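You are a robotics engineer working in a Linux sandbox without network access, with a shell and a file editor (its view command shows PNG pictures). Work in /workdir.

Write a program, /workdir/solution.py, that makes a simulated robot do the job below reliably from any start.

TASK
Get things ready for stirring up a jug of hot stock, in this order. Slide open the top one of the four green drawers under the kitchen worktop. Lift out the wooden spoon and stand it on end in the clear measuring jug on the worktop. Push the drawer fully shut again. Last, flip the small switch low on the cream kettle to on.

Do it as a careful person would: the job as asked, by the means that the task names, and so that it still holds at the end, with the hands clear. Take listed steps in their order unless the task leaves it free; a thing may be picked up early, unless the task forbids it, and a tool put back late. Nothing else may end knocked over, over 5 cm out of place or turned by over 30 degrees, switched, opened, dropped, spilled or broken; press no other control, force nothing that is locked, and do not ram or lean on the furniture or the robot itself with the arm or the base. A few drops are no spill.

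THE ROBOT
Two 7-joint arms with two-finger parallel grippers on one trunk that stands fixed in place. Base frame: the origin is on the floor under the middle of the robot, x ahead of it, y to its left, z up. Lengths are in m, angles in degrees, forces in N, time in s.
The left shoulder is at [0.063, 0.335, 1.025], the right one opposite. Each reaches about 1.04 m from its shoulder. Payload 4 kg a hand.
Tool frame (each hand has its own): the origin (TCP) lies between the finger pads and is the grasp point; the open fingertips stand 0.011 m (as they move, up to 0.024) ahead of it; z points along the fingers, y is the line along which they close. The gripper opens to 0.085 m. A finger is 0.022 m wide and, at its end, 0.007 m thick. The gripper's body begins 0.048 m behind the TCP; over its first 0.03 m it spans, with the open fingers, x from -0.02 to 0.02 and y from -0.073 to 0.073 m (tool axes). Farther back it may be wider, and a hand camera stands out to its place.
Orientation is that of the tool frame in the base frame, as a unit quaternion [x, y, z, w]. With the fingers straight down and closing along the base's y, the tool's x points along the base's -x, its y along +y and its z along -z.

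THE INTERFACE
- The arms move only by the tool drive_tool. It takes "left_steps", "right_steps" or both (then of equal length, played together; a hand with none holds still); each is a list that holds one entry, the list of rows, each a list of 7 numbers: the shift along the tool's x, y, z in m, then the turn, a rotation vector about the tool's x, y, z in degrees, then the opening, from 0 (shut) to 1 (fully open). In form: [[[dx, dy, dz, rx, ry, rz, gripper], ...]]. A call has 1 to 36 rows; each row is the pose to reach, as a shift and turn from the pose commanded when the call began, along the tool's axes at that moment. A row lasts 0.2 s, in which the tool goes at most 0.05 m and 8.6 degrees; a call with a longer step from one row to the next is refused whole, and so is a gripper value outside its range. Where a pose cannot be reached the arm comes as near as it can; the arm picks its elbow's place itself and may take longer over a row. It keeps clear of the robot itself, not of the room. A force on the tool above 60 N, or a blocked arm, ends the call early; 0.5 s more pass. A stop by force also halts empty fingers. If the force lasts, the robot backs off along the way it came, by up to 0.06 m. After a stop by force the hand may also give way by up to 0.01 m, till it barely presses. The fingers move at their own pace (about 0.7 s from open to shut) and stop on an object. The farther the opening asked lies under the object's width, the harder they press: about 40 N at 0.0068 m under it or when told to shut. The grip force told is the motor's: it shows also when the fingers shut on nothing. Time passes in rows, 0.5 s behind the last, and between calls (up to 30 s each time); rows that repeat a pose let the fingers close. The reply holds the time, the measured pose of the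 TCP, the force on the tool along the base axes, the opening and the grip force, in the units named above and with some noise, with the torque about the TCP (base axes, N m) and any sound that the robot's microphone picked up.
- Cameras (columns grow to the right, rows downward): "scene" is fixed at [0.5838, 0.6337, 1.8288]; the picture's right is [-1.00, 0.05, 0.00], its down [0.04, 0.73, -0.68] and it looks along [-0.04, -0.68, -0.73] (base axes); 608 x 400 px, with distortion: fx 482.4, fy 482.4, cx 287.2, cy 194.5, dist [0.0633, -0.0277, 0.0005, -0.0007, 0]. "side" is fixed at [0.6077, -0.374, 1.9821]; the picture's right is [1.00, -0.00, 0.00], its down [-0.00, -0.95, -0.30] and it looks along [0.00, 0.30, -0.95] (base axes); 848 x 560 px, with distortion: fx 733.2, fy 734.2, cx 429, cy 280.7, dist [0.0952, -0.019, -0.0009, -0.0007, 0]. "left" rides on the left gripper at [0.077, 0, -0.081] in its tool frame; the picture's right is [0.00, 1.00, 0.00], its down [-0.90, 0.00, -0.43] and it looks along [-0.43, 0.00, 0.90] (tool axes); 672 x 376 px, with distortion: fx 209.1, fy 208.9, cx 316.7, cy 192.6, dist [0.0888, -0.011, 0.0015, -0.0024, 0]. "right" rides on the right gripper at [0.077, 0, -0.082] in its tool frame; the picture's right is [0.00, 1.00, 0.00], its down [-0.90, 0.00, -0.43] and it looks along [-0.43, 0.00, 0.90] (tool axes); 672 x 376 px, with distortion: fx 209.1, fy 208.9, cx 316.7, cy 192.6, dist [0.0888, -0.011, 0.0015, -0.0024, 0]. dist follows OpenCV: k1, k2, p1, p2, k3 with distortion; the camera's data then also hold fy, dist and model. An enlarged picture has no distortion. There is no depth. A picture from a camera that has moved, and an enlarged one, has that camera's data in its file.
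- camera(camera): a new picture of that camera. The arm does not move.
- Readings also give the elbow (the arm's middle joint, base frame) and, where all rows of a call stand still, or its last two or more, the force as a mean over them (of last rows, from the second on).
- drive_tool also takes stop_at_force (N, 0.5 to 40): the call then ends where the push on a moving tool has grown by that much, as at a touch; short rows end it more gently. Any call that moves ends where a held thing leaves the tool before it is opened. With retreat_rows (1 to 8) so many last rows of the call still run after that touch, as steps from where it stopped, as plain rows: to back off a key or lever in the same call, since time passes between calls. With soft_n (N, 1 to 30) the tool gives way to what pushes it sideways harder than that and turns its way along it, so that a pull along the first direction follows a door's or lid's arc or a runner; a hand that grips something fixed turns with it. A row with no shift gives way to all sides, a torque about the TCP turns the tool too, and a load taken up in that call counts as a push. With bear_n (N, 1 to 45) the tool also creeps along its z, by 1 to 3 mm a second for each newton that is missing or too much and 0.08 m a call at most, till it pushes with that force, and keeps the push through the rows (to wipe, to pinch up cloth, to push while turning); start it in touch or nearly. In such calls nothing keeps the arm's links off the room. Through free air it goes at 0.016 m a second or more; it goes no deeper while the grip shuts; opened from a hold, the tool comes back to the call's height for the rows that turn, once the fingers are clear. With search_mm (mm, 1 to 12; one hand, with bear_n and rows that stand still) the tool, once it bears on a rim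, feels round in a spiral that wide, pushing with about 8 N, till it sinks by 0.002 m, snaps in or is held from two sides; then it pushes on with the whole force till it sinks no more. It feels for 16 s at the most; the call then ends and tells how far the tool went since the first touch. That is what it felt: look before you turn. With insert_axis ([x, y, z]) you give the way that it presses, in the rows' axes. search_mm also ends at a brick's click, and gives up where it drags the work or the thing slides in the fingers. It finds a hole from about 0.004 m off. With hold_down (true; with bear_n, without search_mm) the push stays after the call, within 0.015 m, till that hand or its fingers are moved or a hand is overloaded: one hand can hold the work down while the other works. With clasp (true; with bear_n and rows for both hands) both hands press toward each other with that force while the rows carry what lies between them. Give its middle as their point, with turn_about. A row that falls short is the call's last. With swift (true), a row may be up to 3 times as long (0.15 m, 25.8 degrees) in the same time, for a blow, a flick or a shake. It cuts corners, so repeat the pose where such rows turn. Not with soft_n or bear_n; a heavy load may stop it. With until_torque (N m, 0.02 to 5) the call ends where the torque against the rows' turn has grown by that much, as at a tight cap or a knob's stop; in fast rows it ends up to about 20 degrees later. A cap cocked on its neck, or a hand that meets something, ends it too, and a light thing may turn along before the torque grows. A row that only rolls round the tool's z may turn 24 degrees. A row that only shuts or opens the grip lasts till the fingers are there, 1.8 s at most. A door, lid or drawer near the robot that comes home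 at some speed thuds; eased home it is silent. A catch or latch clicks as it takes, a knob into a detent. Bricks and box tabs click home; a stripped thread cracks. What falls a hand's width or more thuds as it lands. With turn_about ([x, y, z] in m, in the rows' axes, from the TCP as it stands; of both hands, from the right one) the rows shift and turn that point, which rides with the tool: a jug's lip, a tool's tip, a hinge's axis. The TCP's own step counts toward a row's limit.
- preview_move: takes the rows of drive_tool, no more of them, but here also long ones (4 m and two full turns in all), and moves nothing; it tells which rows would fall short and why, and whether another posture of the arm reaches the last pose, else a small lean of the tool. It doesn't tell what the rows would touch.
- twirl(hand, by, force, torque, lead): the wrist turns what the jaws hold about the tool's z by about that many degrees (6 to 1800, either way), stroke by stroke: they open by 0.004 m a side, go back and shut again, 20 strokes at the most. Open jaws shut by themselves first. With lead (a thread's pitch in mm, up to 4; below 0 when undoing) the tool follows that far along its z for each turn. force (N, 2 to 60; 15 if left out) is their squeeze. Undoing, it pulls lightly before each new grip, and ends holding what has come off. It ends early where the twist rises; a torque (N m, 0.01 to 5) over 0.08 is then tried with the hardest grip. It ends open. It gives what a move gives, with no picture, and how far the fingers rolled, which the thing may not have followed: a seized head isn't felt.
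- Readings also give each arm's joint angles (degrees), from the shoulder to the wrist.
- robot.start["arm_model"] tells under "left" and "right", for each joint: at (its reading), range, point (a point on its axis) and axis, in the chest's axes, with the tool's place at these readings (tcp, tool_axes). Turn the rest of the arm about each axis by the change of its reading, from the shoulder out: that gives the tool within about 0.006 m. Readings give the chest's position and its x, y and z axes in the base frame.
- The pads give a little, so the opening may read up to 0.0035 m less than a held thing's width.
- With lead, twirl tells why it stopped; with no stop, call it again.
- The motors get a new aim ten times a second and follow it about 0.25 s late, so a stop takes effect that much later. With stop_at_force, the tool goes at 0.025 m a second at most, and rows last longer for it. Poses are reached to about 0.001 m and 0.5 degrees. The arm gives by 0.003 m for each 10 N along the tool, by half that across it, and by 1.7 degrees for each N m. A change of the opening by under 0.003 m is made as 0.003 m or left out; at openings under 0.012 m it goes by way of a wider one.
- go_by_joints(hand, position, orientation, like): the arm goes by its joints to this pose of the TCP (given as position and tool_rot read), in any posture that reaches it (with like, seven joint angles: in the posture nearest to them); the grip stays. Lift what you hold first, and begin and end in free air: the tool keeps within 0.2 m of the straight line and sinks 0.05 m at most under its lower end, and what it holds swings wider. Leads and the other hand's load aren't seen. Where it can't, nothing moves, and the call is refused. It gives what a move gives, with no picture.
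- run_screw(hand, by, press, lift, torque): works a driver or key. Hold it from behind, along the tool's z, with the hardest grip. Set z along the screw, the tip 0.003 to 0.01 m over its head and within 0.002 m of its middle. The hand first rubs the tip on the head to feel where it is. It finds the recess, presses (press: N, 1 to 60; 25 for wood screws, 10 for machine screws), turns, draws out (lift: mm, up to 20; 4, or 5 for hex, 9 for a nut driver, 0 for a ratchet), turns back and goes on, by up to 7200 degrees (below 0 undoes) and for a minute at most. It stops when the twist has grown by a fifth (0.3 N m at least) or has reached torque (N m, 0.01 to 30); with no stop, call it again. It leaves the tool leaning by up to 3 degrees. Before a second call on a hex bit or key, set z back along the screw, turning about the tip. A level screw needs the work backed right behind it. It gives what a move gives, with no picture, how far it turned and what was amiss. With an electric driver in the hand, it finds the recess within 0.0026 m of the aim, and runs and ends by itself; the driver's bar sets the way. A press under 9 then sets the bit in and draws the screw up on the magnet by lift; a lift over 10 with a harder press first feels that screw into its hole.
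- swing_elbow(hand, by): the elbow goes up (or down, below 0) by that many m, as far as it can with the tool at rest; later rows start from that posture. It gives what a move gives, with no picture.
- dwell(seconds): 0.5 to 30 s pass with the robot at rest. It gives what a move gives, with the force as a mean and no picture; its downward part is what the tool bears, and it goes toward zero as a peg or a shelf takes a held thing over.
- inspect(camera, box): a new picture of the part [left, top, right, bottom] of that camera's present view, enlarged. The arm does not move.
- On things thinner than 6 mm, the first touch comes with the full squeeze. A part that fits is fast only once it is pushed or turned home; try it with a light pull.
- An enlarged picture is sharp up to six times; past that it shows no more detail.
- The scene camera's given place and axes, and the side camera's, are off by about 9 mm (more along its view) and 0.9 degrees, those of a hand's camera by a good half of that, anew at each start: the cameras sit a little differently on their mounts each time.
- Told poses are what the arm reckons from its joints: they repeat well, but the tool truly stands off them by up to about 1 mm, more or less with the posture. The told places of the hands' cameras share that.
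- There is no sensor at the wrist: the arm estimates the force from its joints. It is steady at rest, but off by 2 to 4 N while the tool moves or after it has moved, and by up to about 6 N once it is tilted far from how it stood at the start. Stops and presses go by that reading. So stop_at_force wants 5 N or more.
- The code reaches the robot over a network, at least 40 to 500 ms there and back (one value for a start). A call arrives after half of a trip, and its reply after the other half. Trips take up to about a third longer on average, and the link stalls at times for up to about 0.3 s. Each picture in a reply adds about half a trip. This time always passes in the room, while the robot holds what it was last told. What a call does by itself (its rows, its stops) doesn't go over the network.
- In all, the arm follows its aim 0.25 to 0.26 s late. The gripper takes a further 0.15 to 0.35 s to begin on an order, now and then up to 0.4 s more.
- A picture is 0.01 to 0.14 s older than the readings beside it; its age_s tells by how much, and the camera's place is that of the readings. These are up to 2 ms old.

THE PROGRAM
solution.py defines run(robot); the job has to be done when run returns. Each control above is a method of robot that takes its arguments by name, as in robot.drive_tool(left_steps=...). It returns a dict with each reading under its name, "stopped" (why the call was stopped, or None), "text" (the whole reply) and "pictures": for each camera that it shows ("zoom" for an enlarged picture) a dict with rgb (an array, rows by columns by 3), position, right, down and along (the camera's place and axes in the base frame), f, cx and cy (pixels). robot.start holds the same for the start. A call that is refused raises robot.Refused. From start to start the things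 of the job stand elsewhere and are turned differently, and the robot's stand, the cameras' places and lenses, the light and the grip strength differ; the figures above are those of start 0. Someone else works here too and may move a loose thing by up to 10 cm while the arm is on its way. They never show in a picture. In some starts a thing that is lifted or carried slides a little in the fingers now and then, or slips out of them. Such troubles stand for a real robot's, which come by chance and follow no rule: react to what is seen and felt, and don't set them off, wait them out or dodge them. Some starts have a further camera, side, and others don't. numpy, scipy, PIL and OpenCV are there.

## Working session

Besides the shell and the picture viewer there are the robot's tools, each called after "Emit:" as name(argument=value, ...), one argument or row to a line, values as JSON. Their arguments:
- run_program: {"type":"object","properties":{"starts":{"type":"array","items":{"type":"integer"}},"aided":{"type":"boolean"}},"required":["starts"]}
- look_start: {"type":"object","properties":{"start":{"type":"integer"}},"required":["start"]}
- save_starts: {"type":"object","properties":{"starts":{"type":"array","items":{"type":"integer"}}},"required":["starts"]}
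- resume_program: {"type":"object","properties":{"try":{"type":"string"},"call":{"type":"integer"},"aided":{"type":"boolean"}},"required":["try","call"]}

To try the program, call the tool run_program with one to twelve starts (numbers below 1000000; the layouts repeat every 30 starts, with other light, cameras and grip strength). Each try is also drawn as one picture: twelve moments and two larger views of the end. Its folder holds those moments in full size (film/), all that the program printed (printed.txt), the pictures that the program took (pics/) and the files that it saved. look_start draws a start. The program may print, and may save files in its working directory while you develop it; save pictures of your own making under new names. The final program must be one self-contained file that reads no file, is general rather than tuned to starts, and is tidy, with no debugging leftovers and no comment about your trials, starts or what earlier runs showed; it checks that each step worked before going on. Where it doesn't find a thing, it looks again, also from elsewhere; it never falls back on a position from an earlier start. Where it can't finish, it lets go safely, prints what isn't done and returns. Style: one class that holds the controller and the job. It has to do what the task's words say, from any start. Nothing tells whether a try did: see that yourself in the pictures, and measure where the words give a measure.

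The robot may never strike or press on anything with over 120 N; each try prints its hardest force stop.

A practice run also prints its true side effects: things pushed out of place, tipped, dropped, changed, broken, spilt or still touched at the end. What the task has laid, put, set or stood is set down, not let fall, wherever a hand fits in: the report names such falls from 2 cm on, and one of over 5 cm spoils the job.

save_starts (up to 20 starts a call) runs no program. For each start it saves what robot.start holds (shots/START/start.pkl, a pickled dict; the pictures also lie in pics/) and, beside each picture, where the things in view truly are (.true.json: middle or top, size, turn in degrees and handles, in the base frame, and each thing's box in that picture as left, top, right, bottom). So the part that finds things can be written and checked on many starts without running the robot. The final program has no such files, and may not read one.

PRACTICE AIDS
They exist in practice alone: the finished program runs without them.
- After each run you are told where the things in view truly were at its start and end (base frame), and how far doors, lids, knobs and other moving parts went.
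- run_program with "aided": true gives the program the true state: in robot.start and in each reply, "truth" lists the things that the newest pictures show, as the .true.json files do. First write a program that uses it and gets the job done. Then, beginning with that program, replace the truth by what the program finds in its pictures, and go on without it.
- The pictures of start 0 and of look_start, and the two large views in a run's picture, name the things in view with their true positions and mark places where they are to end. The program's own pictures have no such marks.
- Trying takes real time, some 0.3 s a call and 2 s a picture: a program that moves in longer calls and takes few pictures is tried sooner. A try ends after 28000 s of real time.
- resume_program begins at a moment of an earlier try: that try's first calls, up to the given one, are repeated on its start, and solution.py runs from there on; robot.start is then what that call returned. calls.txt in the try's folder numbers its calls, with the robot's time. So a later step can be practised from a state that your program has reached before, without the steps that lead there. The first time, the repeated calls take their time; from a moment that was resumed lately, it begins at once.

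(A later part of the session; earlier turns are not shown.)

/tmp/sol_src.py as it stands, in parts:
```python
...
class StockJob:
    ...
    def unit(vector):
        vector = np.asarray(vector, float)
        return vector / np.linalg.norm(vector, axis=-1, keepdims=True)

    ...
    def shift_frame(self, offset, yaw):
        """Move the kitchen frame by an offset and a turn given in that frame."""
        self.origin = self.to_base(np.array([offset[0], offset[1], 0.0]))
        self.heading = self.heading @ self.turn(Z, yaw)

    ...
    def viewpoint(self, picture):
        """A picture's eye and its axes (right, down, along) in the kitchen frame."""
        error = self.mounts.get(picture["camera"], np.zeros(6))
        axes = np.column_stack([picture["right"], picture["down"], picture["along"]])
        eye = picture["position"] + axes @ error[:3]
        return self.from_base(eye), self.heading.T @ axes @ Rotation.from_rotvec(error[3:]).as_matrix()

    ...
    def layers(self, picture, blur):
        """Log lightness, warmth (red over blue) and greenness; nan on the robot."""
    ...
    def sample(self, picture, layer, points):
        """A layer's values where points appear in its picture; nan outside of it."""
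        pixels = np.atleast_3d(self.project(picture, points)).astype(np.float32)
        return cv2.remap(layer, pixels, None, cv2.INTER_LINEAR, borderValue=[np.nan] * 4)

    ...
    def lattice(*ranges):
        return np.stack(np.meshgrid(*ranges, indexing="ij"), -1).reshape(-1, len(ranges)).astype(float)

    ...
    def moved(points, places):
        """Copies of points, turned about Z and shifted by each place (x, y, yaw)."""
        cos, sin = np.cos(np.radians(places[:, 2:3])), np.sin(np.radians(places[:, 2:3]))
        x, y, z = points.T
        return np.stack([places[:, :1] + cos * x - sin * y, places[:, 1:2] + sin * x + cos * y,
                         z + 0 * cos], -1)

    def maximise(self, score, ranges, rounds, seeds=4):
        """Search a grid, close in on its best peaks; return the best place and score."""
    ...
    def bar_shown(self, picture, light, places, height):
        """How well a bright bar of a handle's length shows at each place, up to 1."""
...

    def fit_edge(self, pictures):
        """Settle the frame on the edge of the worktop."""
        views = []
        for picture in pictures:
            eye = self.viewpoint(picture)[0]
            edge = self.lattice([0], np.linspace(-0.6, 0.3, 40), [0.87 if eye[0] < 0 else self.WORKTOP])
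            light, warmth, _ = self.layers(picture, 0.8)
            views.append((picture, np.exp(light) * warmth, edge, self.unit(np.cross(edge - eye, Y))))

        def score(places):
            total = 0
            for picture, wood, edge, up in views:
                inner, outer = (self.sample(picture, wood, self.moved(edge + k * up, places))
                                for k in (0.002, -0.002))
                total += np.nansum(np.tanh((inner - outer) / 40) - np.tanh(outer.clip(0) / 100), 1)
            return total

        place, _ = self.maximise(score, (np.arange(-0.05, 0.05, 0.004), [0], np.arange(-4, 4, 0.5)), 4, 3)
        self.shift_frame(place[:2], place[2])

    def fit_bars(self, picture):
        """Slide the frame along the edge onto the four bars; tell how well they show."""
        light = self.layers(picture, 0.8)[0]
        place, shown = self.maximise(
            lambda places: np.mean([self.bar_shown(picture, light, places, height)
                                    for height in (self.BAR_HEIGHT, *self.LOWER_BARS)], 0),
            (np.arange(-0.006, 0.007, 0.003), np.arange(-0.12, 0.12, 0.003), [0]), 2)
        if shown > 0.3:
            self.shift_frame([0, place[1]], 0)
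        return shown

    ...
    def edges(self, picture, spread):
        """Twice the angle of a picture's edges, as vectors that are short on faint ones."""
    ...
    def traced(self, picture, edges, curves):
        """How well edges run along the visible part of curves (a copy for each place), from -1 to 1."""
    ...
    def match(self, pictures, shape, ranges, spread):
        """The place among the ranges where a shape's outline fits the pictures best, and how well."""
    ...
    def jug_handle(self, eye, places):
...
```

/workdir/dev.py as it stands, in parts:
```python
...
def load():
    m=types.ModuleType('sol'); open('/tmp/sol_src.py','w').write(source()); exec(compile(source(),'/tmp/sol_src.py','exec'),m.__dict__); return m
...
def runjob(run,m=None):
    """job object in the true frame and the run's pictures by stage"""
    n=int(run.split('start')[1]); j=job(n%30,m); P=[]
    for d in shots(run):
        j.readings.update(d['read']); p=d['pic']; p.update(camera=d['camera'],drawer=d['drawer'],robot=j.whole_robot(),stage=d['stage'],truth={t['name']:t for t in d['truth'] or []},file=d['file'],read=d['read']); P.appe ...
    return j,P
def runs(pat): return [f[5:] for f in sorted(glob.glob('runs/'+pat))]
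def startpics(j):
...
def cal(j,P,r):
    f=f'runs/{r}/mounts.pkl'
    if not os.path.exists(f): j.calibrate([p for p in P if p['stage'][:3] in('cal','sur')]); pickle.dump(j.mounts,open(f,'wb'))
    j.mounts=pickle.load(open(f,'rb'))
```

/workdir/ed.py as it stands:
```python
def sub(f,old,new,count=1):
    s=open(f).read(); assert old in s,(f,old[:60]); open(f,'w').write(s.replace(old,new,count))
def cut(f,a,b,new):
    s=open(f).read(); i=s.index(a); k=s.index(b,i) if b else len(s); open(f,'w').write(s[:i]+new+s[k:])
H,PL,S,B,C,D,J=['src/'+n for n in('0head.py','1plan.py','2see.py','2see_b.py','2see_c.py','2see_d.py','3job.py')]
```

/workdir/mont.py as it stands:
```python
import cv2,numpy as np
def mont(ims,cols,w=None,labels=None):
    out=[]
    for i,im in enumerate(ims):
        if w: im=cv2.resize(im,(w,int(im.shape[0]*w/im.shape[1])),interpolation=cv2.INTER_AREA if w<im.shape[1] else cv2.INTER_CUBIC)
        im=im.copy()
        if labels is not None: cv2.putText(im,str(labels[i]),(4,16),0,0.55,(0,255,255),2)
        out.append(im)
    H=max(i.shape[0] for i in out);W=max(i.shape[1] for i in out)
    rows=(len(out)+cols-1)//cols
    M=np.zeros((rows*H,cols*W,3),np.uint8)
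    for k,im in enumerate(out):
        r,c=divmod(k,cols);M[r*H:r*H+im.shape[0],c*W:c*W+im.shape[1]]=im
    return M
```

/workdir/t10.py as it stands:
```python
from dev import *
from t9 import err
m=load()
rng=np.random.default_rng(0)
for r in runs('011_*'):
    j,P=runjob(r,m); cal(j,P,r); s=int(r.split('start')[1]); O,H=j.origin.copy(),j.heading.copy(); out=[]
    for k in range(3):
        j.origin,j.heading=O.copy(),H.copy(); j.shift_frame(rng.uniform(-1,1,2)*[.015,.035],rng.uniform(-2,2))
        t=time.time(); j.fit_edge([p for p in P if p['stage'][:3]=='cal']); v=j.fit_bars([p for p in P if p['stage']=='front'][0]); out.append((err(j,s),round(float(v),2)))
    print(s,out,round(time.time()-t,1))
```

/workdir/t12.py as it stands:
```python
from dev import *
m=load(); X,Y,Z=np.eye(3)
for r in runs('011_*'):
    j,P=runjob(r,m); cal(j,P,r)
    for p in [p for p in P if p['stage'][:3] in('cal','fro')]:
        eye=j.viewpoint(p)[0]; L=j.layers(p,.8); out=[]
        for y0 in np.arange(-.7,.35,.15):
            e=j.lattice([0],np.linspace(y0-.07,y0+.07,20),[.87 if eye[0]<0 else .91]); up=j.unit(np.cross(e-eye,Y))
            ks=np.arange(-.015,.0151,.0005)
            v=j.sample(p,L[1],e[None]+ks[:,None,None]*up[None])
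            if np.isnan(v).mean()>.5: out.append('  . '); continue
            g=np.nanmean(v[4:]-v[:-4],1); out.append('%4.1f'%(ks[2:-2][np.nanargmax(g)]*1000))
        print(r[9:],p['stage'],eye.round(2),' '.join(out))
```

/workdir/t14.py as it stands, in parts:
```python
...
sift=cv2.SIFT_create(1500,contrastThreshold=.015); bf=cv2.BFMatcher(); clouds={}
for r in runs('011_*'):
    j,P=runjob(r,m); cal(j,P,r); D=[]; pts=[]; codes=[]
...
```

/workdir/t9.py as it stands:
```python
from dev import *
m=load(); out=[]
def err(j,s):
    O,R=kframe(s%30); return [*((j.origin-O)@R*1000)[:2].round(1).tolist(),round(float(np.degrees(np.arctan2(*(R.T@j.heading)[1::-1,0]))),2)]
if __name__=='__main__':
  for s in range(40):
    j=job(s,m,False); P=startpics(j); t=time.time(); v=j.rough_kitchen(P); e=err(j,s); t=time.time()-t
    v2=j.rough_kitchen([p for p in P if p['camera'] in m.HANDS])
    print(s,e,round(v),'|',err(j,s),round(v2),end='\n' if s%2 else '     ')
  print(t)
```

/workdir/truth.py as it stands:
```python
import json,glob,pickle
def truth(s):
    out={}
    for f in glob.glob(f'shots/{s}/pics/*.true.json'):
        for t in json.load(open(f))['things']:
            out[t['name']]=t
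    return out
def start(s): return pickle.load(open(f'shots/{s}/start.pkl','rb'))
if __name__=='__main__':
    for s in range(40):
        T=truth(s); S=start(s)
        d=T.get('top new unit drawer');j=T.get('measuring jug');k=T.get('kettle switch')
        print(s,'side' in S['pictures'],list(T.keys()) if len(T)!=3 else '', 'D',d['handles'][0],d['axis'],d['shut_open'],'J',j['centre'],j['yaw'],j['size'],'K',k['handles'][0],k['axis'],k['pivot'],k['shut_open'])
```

View /workdir/v/a.png

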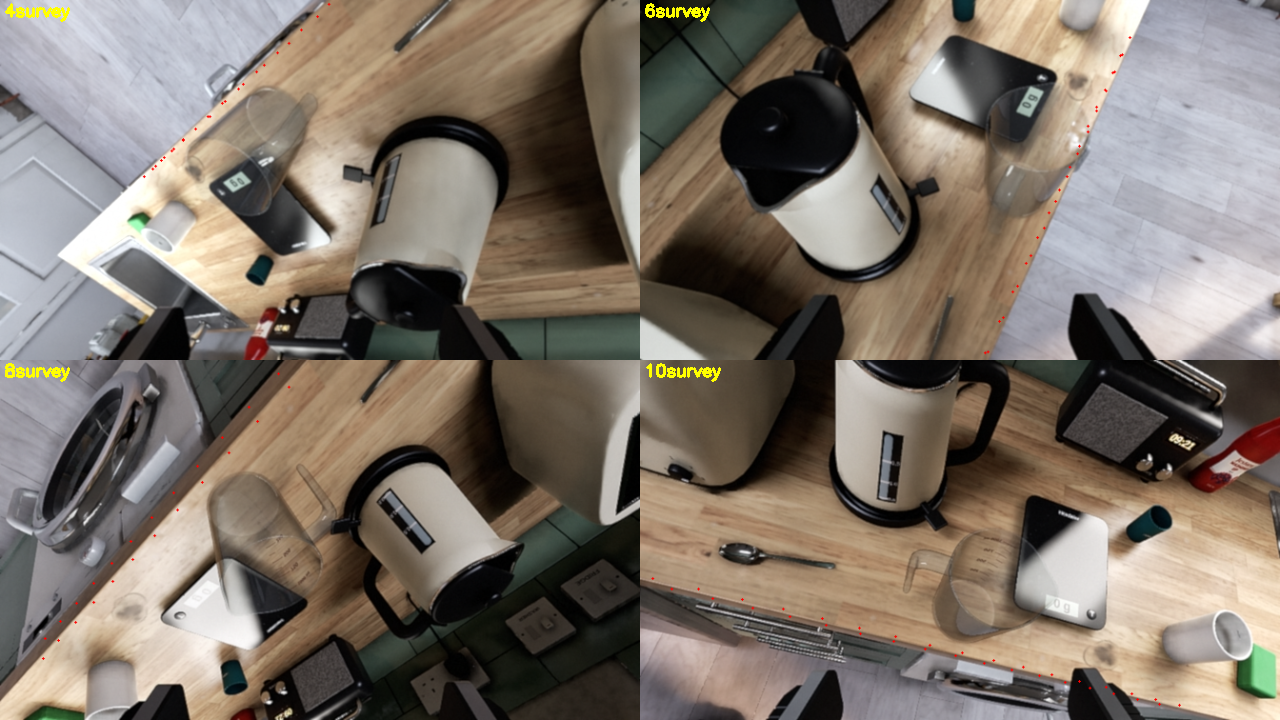

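```bash
cd /workdir && python - <<'EOF'
from ed import *
cut(B,"    def fit_edge","    def fit_bars",'''    def fit_edge(self, pictures):
        """Settle the frame on the upper and the lower edge of the worktop."""
        views = []
        for picture in pictures:
            eye = self.viewpoint(picture)[0]
            edge = self.lattice([0], np.linspace(-0.6, 0.3, 40), [self.WORKTOP, 0.87][:1 + (eye[0] < -0.1)])
            light, warmth, _ = self.layers(picture, 0.8)
            views.append((picture, np.exp(light) * warmth, edge, 0.0015 * self.unit(np.cross(edge - eye, Y))))

        def score(places):
            total = 0
            for picture, wood, edge, up in views:
                inner, outer = (self.sample(picture, wood, self.moved(edge + side, places)) for side in (up, -up))
                total += np.nansum(np.tanh((inner - outer) / 30), 1)
            return total

        place, _ = self.maximise(score, (np.arange(-0.05, 0.05, 0.003), [0], np.arange(-4, 4, 0.4)), 4, 3)
        self.shift_frame(place[:2], place[2])

''')
s=open('dev.py').read()
s=s.replace("    return j,P\n","""    sv=[p for p in P if p['stage']=='survey']; n=len(j.robot.start['pictures']); n=next((k for k,p in enumerate(sv) if k>1 and p['camera'] in('left','right') and any(q['camera']==p['camera'] for q in sv[:k])),0)
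    for k,p in enumerate(sv): p['stage']='start' if k<n else 'cal' if j.viewpoint(p)[0][2]>1.12 else 'front'
    return j,P
""")
open('dev.py','w').write(s)
s=open('t10.py').read().replace("runs('011_*')","runs('011_*')+runs('014_*')").replace("range(3)","range(2)")
open('t10.py','w').write(s)
EOF
python t10.py; cat > t26.py <<'EOF'
from dev import *
import matplotlib
EOF
cat > t26.py <<'EOF'
from dev import *
m=load(); np.set_printoptions(precision=2,suppress=True,linewidth=150); X,Y,Z=np.eye(3)
rows=[]
for r in runs('011_*')+runs('014_*'):
    j,P=runjob(r,m); cal(j,P,r); C=[p for p in P if p['stage'][:3]=='cal']
    pl,_=j.match(C,j.jug_body,(np.arange(.05,.09,.004),np.arange(-.31,-.27,.004),[0]),2)
    G=j.lattice([pl[0]],[pl[1]],np.arange(0,360,2)); S=np.zeros((4,180))
    for p in C:
        e=j.edges(p,1.0); eye=j.viewpoint(p)[0]; cv=j.jug_handle(eye,G)
        a,b=j.traced(p,e,cv[:1]),j.traced(p,e,cv[1:2]); S[0]+=(a+b)/2; S[1]+=np.minimum(a,b); S[2]+=j.traced(p,e,cv[2:])
        L=j.layers(p,.8); mid=(cv[0]+cv[1])/2; sd=j.unit(cv[0]-mid)*.004
        w=[j.sample(p,L[1],q) for q in (mid,cv[0]+sd,cv[1]-sd)]
        S[3]+=np.nan_to_num(np.tanh((np.minimum(w[1],w[2])-w[0]).clip(0)/.08)).mean(1)
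    im=np.zeros((150,720,3),np.uint8); cv2.line(im,(180,0),(180,150),(90,90,90))
    for s,c in zip(S/len(C),((255,255,255),(0,255,0),(255,150,0),(0,0,255))): cv2.polylines(im,[np.int32(np.c_[np.arange(180)*4,120-s*200])],False,c)
    rows.append(im)
from mont import mont
cv2.imwrite('v/a.png',mont(rows,2))
EOF
python t26.py
```

```text
16 [([0.9, -1.0, -0.46], 0.58), ([0.8, -0.9, -0.42], 0.59)] 0.2
17 [([1.0, 0.3, -0.58], 0.77), ([0.9, 0.0, -0.56], 0.78)] 0.2
24 [([-1.0, -3.6, -0.01], 0.69), ([-0.9, -3.8, -0.11], 0.69)] 0.2
29 [([0.1, 2.6, -0.19], 0.58), ([0.2, 3.1, -0.21], 0.59)] 0.2
5 [([-0.4, 4.5, -0.21], 0.51), ([-0.7, 5.3, -0.17], 0.51)] 0.2
35 [([-5.0, -1.5, -0.03], 0.76), ([-5.3, -1.8, -0.01], 0.76)] 0.2
```

View /workdir/v/a.png

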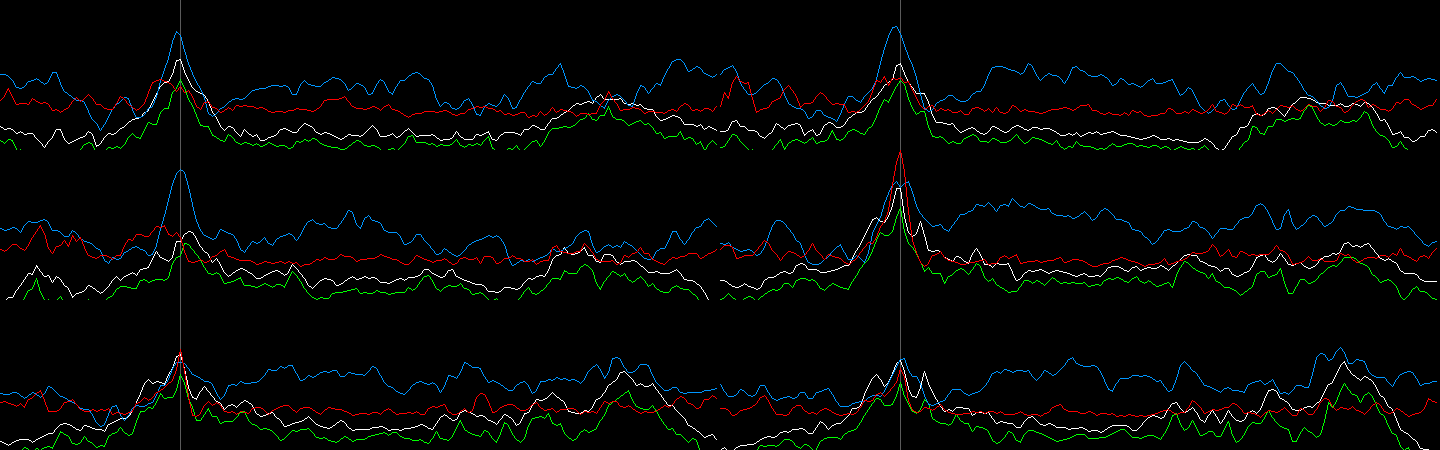

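```bash
cd /workdir && sed -i "s/for r in runs('011_\*'):/for r in runs(sys.argv[1]):/; 1a import sys" t12.py t14.py && python t12.py '014_*' 2>/dev/null; python t14.py '014_*'; python - <<'EOF'
import pickle,numpy as np
np.set_printoptions(precision=2,suppress=True)
print({k:v*np.repeat([1000,57.3],3) for k,v in pickle.load(open('/workdir/runs/014_start35/mounts.pkl','rb')).items()})
EOF
grep go_by runs/014_start35/log.txt | head -3 | cut -c1-200
```

```text
35 cal [-0.01  0.08  1.33] -7.5 -5.5 -6.5 -4.5   .    .    . 
35 cal [0.07 0.23 1.34] -8.0 -7.0 -5.5 -5.0 -4.0 -5.0   . 
35 cal [ 0.03 -0.03  1.35] -6.5 -5.5 -5.5 -4.5 -4.5   .    . 
35 cal [-0.14  0.05  1.34]   .    .  -5.0  5.0 -6.0 -6.0   . 
35 cal [-0.2  -0.15  1.33] -3.5 -3.5 -4.5 -7.0   .    .    . 
35 cal [-0.25  0.01  1.34]   .  -3.0 -3.5 -6.0 -6.0   .    . 
35 cal [-0.09 -0.18  1.36] -1.5   .  -1.5  0.0 -7.0 -4.5   . 
35 cal [-0.27 -0.26  1.34]   .    .    .  -6.0 -7.0 -7.0   . 
35 front [-0.39 -0.17  0.91]   .    .    .    .  -3.5 -4.0 -4.5
014_start35 417 241 tilt [-0.25 -0.14] z 0.91 chest [57.3  0.   0. ]
{'left': array([ 2.26,  5.04, -2.31,  0.04, -0.32,  0.22]), 'right': array([ 1.4 ,  1.53, -3.75,  0.54,  0.15,  0.34])}
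  #5 t=6.9 go_by r p=[-0.41  -0.251  1.217] F=[-1.4 -0.5 -1.2] w=0.0851 q=[6, 11, 6, 63, -1, 106, 124] 3.0   
  #6 t=9.4 go_by r p=[-0.632 -0.343  1.185] F=[-0.1  1.7  0. ] w=0.0851 q=[-29, 6, 8, 74, 0, 99, 108] 1.0   
  #7 t=11.8 go_by r p=[-0.849 -0.277  1.15 ] F=[ 0.4 -0.4 -0.2] w=0.0851 q=[-60, 2, 15, 85, -1, 92, 91] 4.0   
```

```bash
cd /workdir && cat > t27.py <<'EOF'
from dev import *
from t9 import err
m=load()
for r in runs('011_*')+runs('014_*'):
    j,P=runjob(r,m); cal(j,P,r); s=int(r.split('start')[1]); O,H=j.origin.copy(),j.heading.copy(); out=[]
    for p in [p for p in P if p['stage'] in('inside','low','find_spoon')][:4]:
        j.origin,j.heading=O.copy(),H.copy(); j.fit_edge([p]); out.append((p['stage'][:3],p['camera'][0],err(j,s)[::2]))
    j.origin,j.heading=O.copy(),H.copy(); p=[p for p in P if p['stage']=='front'][0]; L=j.layers(p,.8)[0]
    pl,_=j.maximise(lambda pl:np.mean([j.bar_shown(p,L,pl,h) for h in(j.BAR_HEIGHT,*j.LOWER_BARS)],0),(np.arange(-.012,.013,.002),np.arange(-.02,.02,.003),[0]),3)
    print(s,out,'bars',(pl[:2]*1000).round(1))
EOF
python t27.py
```

```text
16 [('ins', 'r', [-3.9, -0.43])] bars [ 3.3 -0.9]
17 [('ins', 'r', [-5.7, -0.08])] bars [ 0.8 -0.1]
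24 [('ins', 'l', [-5.6, -0.1])] bars [ 1.  -3.5]
29 [('ins', 'r', [-4.1, -0.4]), ('low', 'r', [-4.4, -0.23]), ('ins', 'r', [-4.1, -0.45]), ('low', 'r', [-3.5, -0.62])] bars [-2.5  1.4]
5 [('ins', 'r', [-4.1, -0.43]), ('low', 'r', [-2.4, -0.33]), ('ins', 'r', [-3.7, -0.4]), ('low', 'r', [-3.7, -0.82])] bars [0.2 4.7]
35 [('fin', 'r', [-4.1, -0.0]), ('fin', 'r', [-4.1, 0.18])] bars [-4. -2.]
```

```bash
cd /workdir && cat > t28.py <<'EOF'
from dev import *
from t9 import err
m=load(); X,Y,Z=np.eye(3)
def fit(j,pictures,mode,gam,sc):
    views=[]
    for p in pictures:
        eye=j.viewpoint(p)[0]; zs={'top':[.91],'low':[.87 if eye[0]<0 else .91],'both':[.91,.87][:1+(eye[0]<-.1)]}[mode]
        edge=j.lattice([0],np.linspace(-.6,.3,40),zs); L=j.layers(p,.8)
        views.append((p,np.exp(gam*(L[0]-5))*L[1],edge,.0015*j.unit(np.cross(edge-eye,Y))))
    def score(pl):
        return sum(np.nansum(np.tanh((j.sample(p,w,j.moved(e+u,pl))-j.sample(p,w,j.moved(e-u,pl)))/sc),1) for p,w,e,u in views)
    pl,_=j.maximise(score,(np.arange(-.02,.02,.003),[0],np.arange(-2,2,.4)),4,3); return '%4.1f %5.2f'%(pl[0]*1000,pl[2])
D=[]
for r in runs('011_*')+runs('014_*'):
    j,P=runjob(r,m); cal(j,P,r); D.append((j,P))
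for mode in('low','top','both'):
  for gam,sc in((1,.3),(2.2,.3)):
    print(mode,gam,' | '.join(fit(j,[p for p in P if p['stage'][:3]=='cal'],mode,gam,sc) for j,P in D),' ins',[fit(j,[p for p in P if p['stage'][:3] in('ins','fin')][:1],mode,gam,sc)[:4] for j,P in D])
EOF
python t28.py
```

```text
low 1  0.4 -0.28 |  0.6 -0.00 | -1.8  0.20 | -0.3 -0.03 | -0.9 -0.03 | -5.2  0.05  ins ['-3.9', '-5.6', '-5.2', '-4.3', '-4.1', '-4.1']
low 2.2  1.0 -0.40 |  1.0 -0.08 | -1.3  0.10 |  0.1 -0.08 | -0.7 -0.08 | -5.0  0.10  ins ['-3.5', '-4.6', '-4.4', '-3.7', '-3.1', '-3.1']
top 1 -15.7 -0.30 | -24.1 -0.30 | -0.7 -0.13 |  0.4 -0.25 | -0.7 -0.20 | -4.6 -0.15  ins ['-18.', '-7.6', '-5.8', '-4.3', '-4.3', '-3.9']
top 2.2  0.8 -0.35 |  0.1 -0.23 | -2.2  0.15 | -0.7 -0.03 | -1.1 -0.05 | -5.0  0.10  ins ['-14.', '-7.6', '-7.6', '-5.8', '-5.2', '-4.3']
both 1  0.8 -0.43 |  1.0 -0.58 | -1.1 -0.05 | -0.1 -0.13 | -0.9 -0.15 | -5.0 -0.05  ins ['-3.9', '-5.8', '-5.4', '-4.1', '-3.9', '-4.1']
both 2.2  1.0 -0.38 |  0.4 -0.20 | -1.8  0.10 | -0.3 -0.10 | -0.9 -0.10 | -5.0  0.10  ins ['-3.5', '-6.1', '-5.9', '-4.6', '-4.3', '-3.9']
```

```bash
cd /workdir && ls && wc -l src/*.py && cat mk.sh lg.sh ed.py
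```

```text
__pycache__
dbg.py
dev.py
e1.py
e2.py
e3.py
e4.py
e5.py
e6.py
e7.py
ed.py
feas.py
geo.py
kin.py
lg.sh
lib.py
mk.sh
mont.py
pics
runs
shots
solution.py
src
src_bak1
start0
t1.py
t10.py
t11.py
t12.py
t13.py
t14.py
t15.py
t16.py
t17.py
t18.py
t19.py
t2.py
t20.py
t21.py
t22.py
t23.py
t24.py
t24b.py
t25.py
t26.py
t27.py
t28.py
t3.py
t4.py
t5.py
t6.py
t7.py
t8.py
t9.py
t_open.py
tail.py
truth.py
v
  220 src/0head.py
  324 src/1plan.py
  117 src/2see.py
  119 src/2see_b.py
  117 src/2see_c.py
  102 src/2see_d.py
  533 src/3job.py
 1532 total
#!/bin/bash
cd /workdir; if [ "$1" = final ]; then cat src/[0-9]*.py tail.py > solution.py; else cat src/[0-9]*.py dbg.py e7.py > solution.py; fi; python -m py_compile solution.py
#!/bin/bash
grep -v go_by runs/$1/log.txt | sed 's/q=\[[^]]*\]//; s/stopped in row//; s/ (\(left\|right\) hand): the force on the tool changed by as much as was asked[^[]*/ TOUCH /; s/drive //; s/stop_at_force/F/; s/  */ /g; s/\[.stopped[^,]*,\?/[/; s/, /,/g; s/\([^0-9]\)0\./\1./g' | cut -c1-${2:-150}
def sub(f,old,new,count=1):
    s=open(f).read(); assert old in s,(f,old[:60]); open(f,'w').write(s.replace(old,new,count))
def cut(f,a,b,new):
    s=open(f).read(); i=s.index(a); k=s.index(b,i) if b else len(s); open(f,'w').write(s[:i]+new+s[k:])
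H,PL,S,B,C,D,J=['src/'+n for n in('0head.py','1plan.py','2see.py','2see_b.py','2see_c.py','2see_d.py','3job.py')]
```

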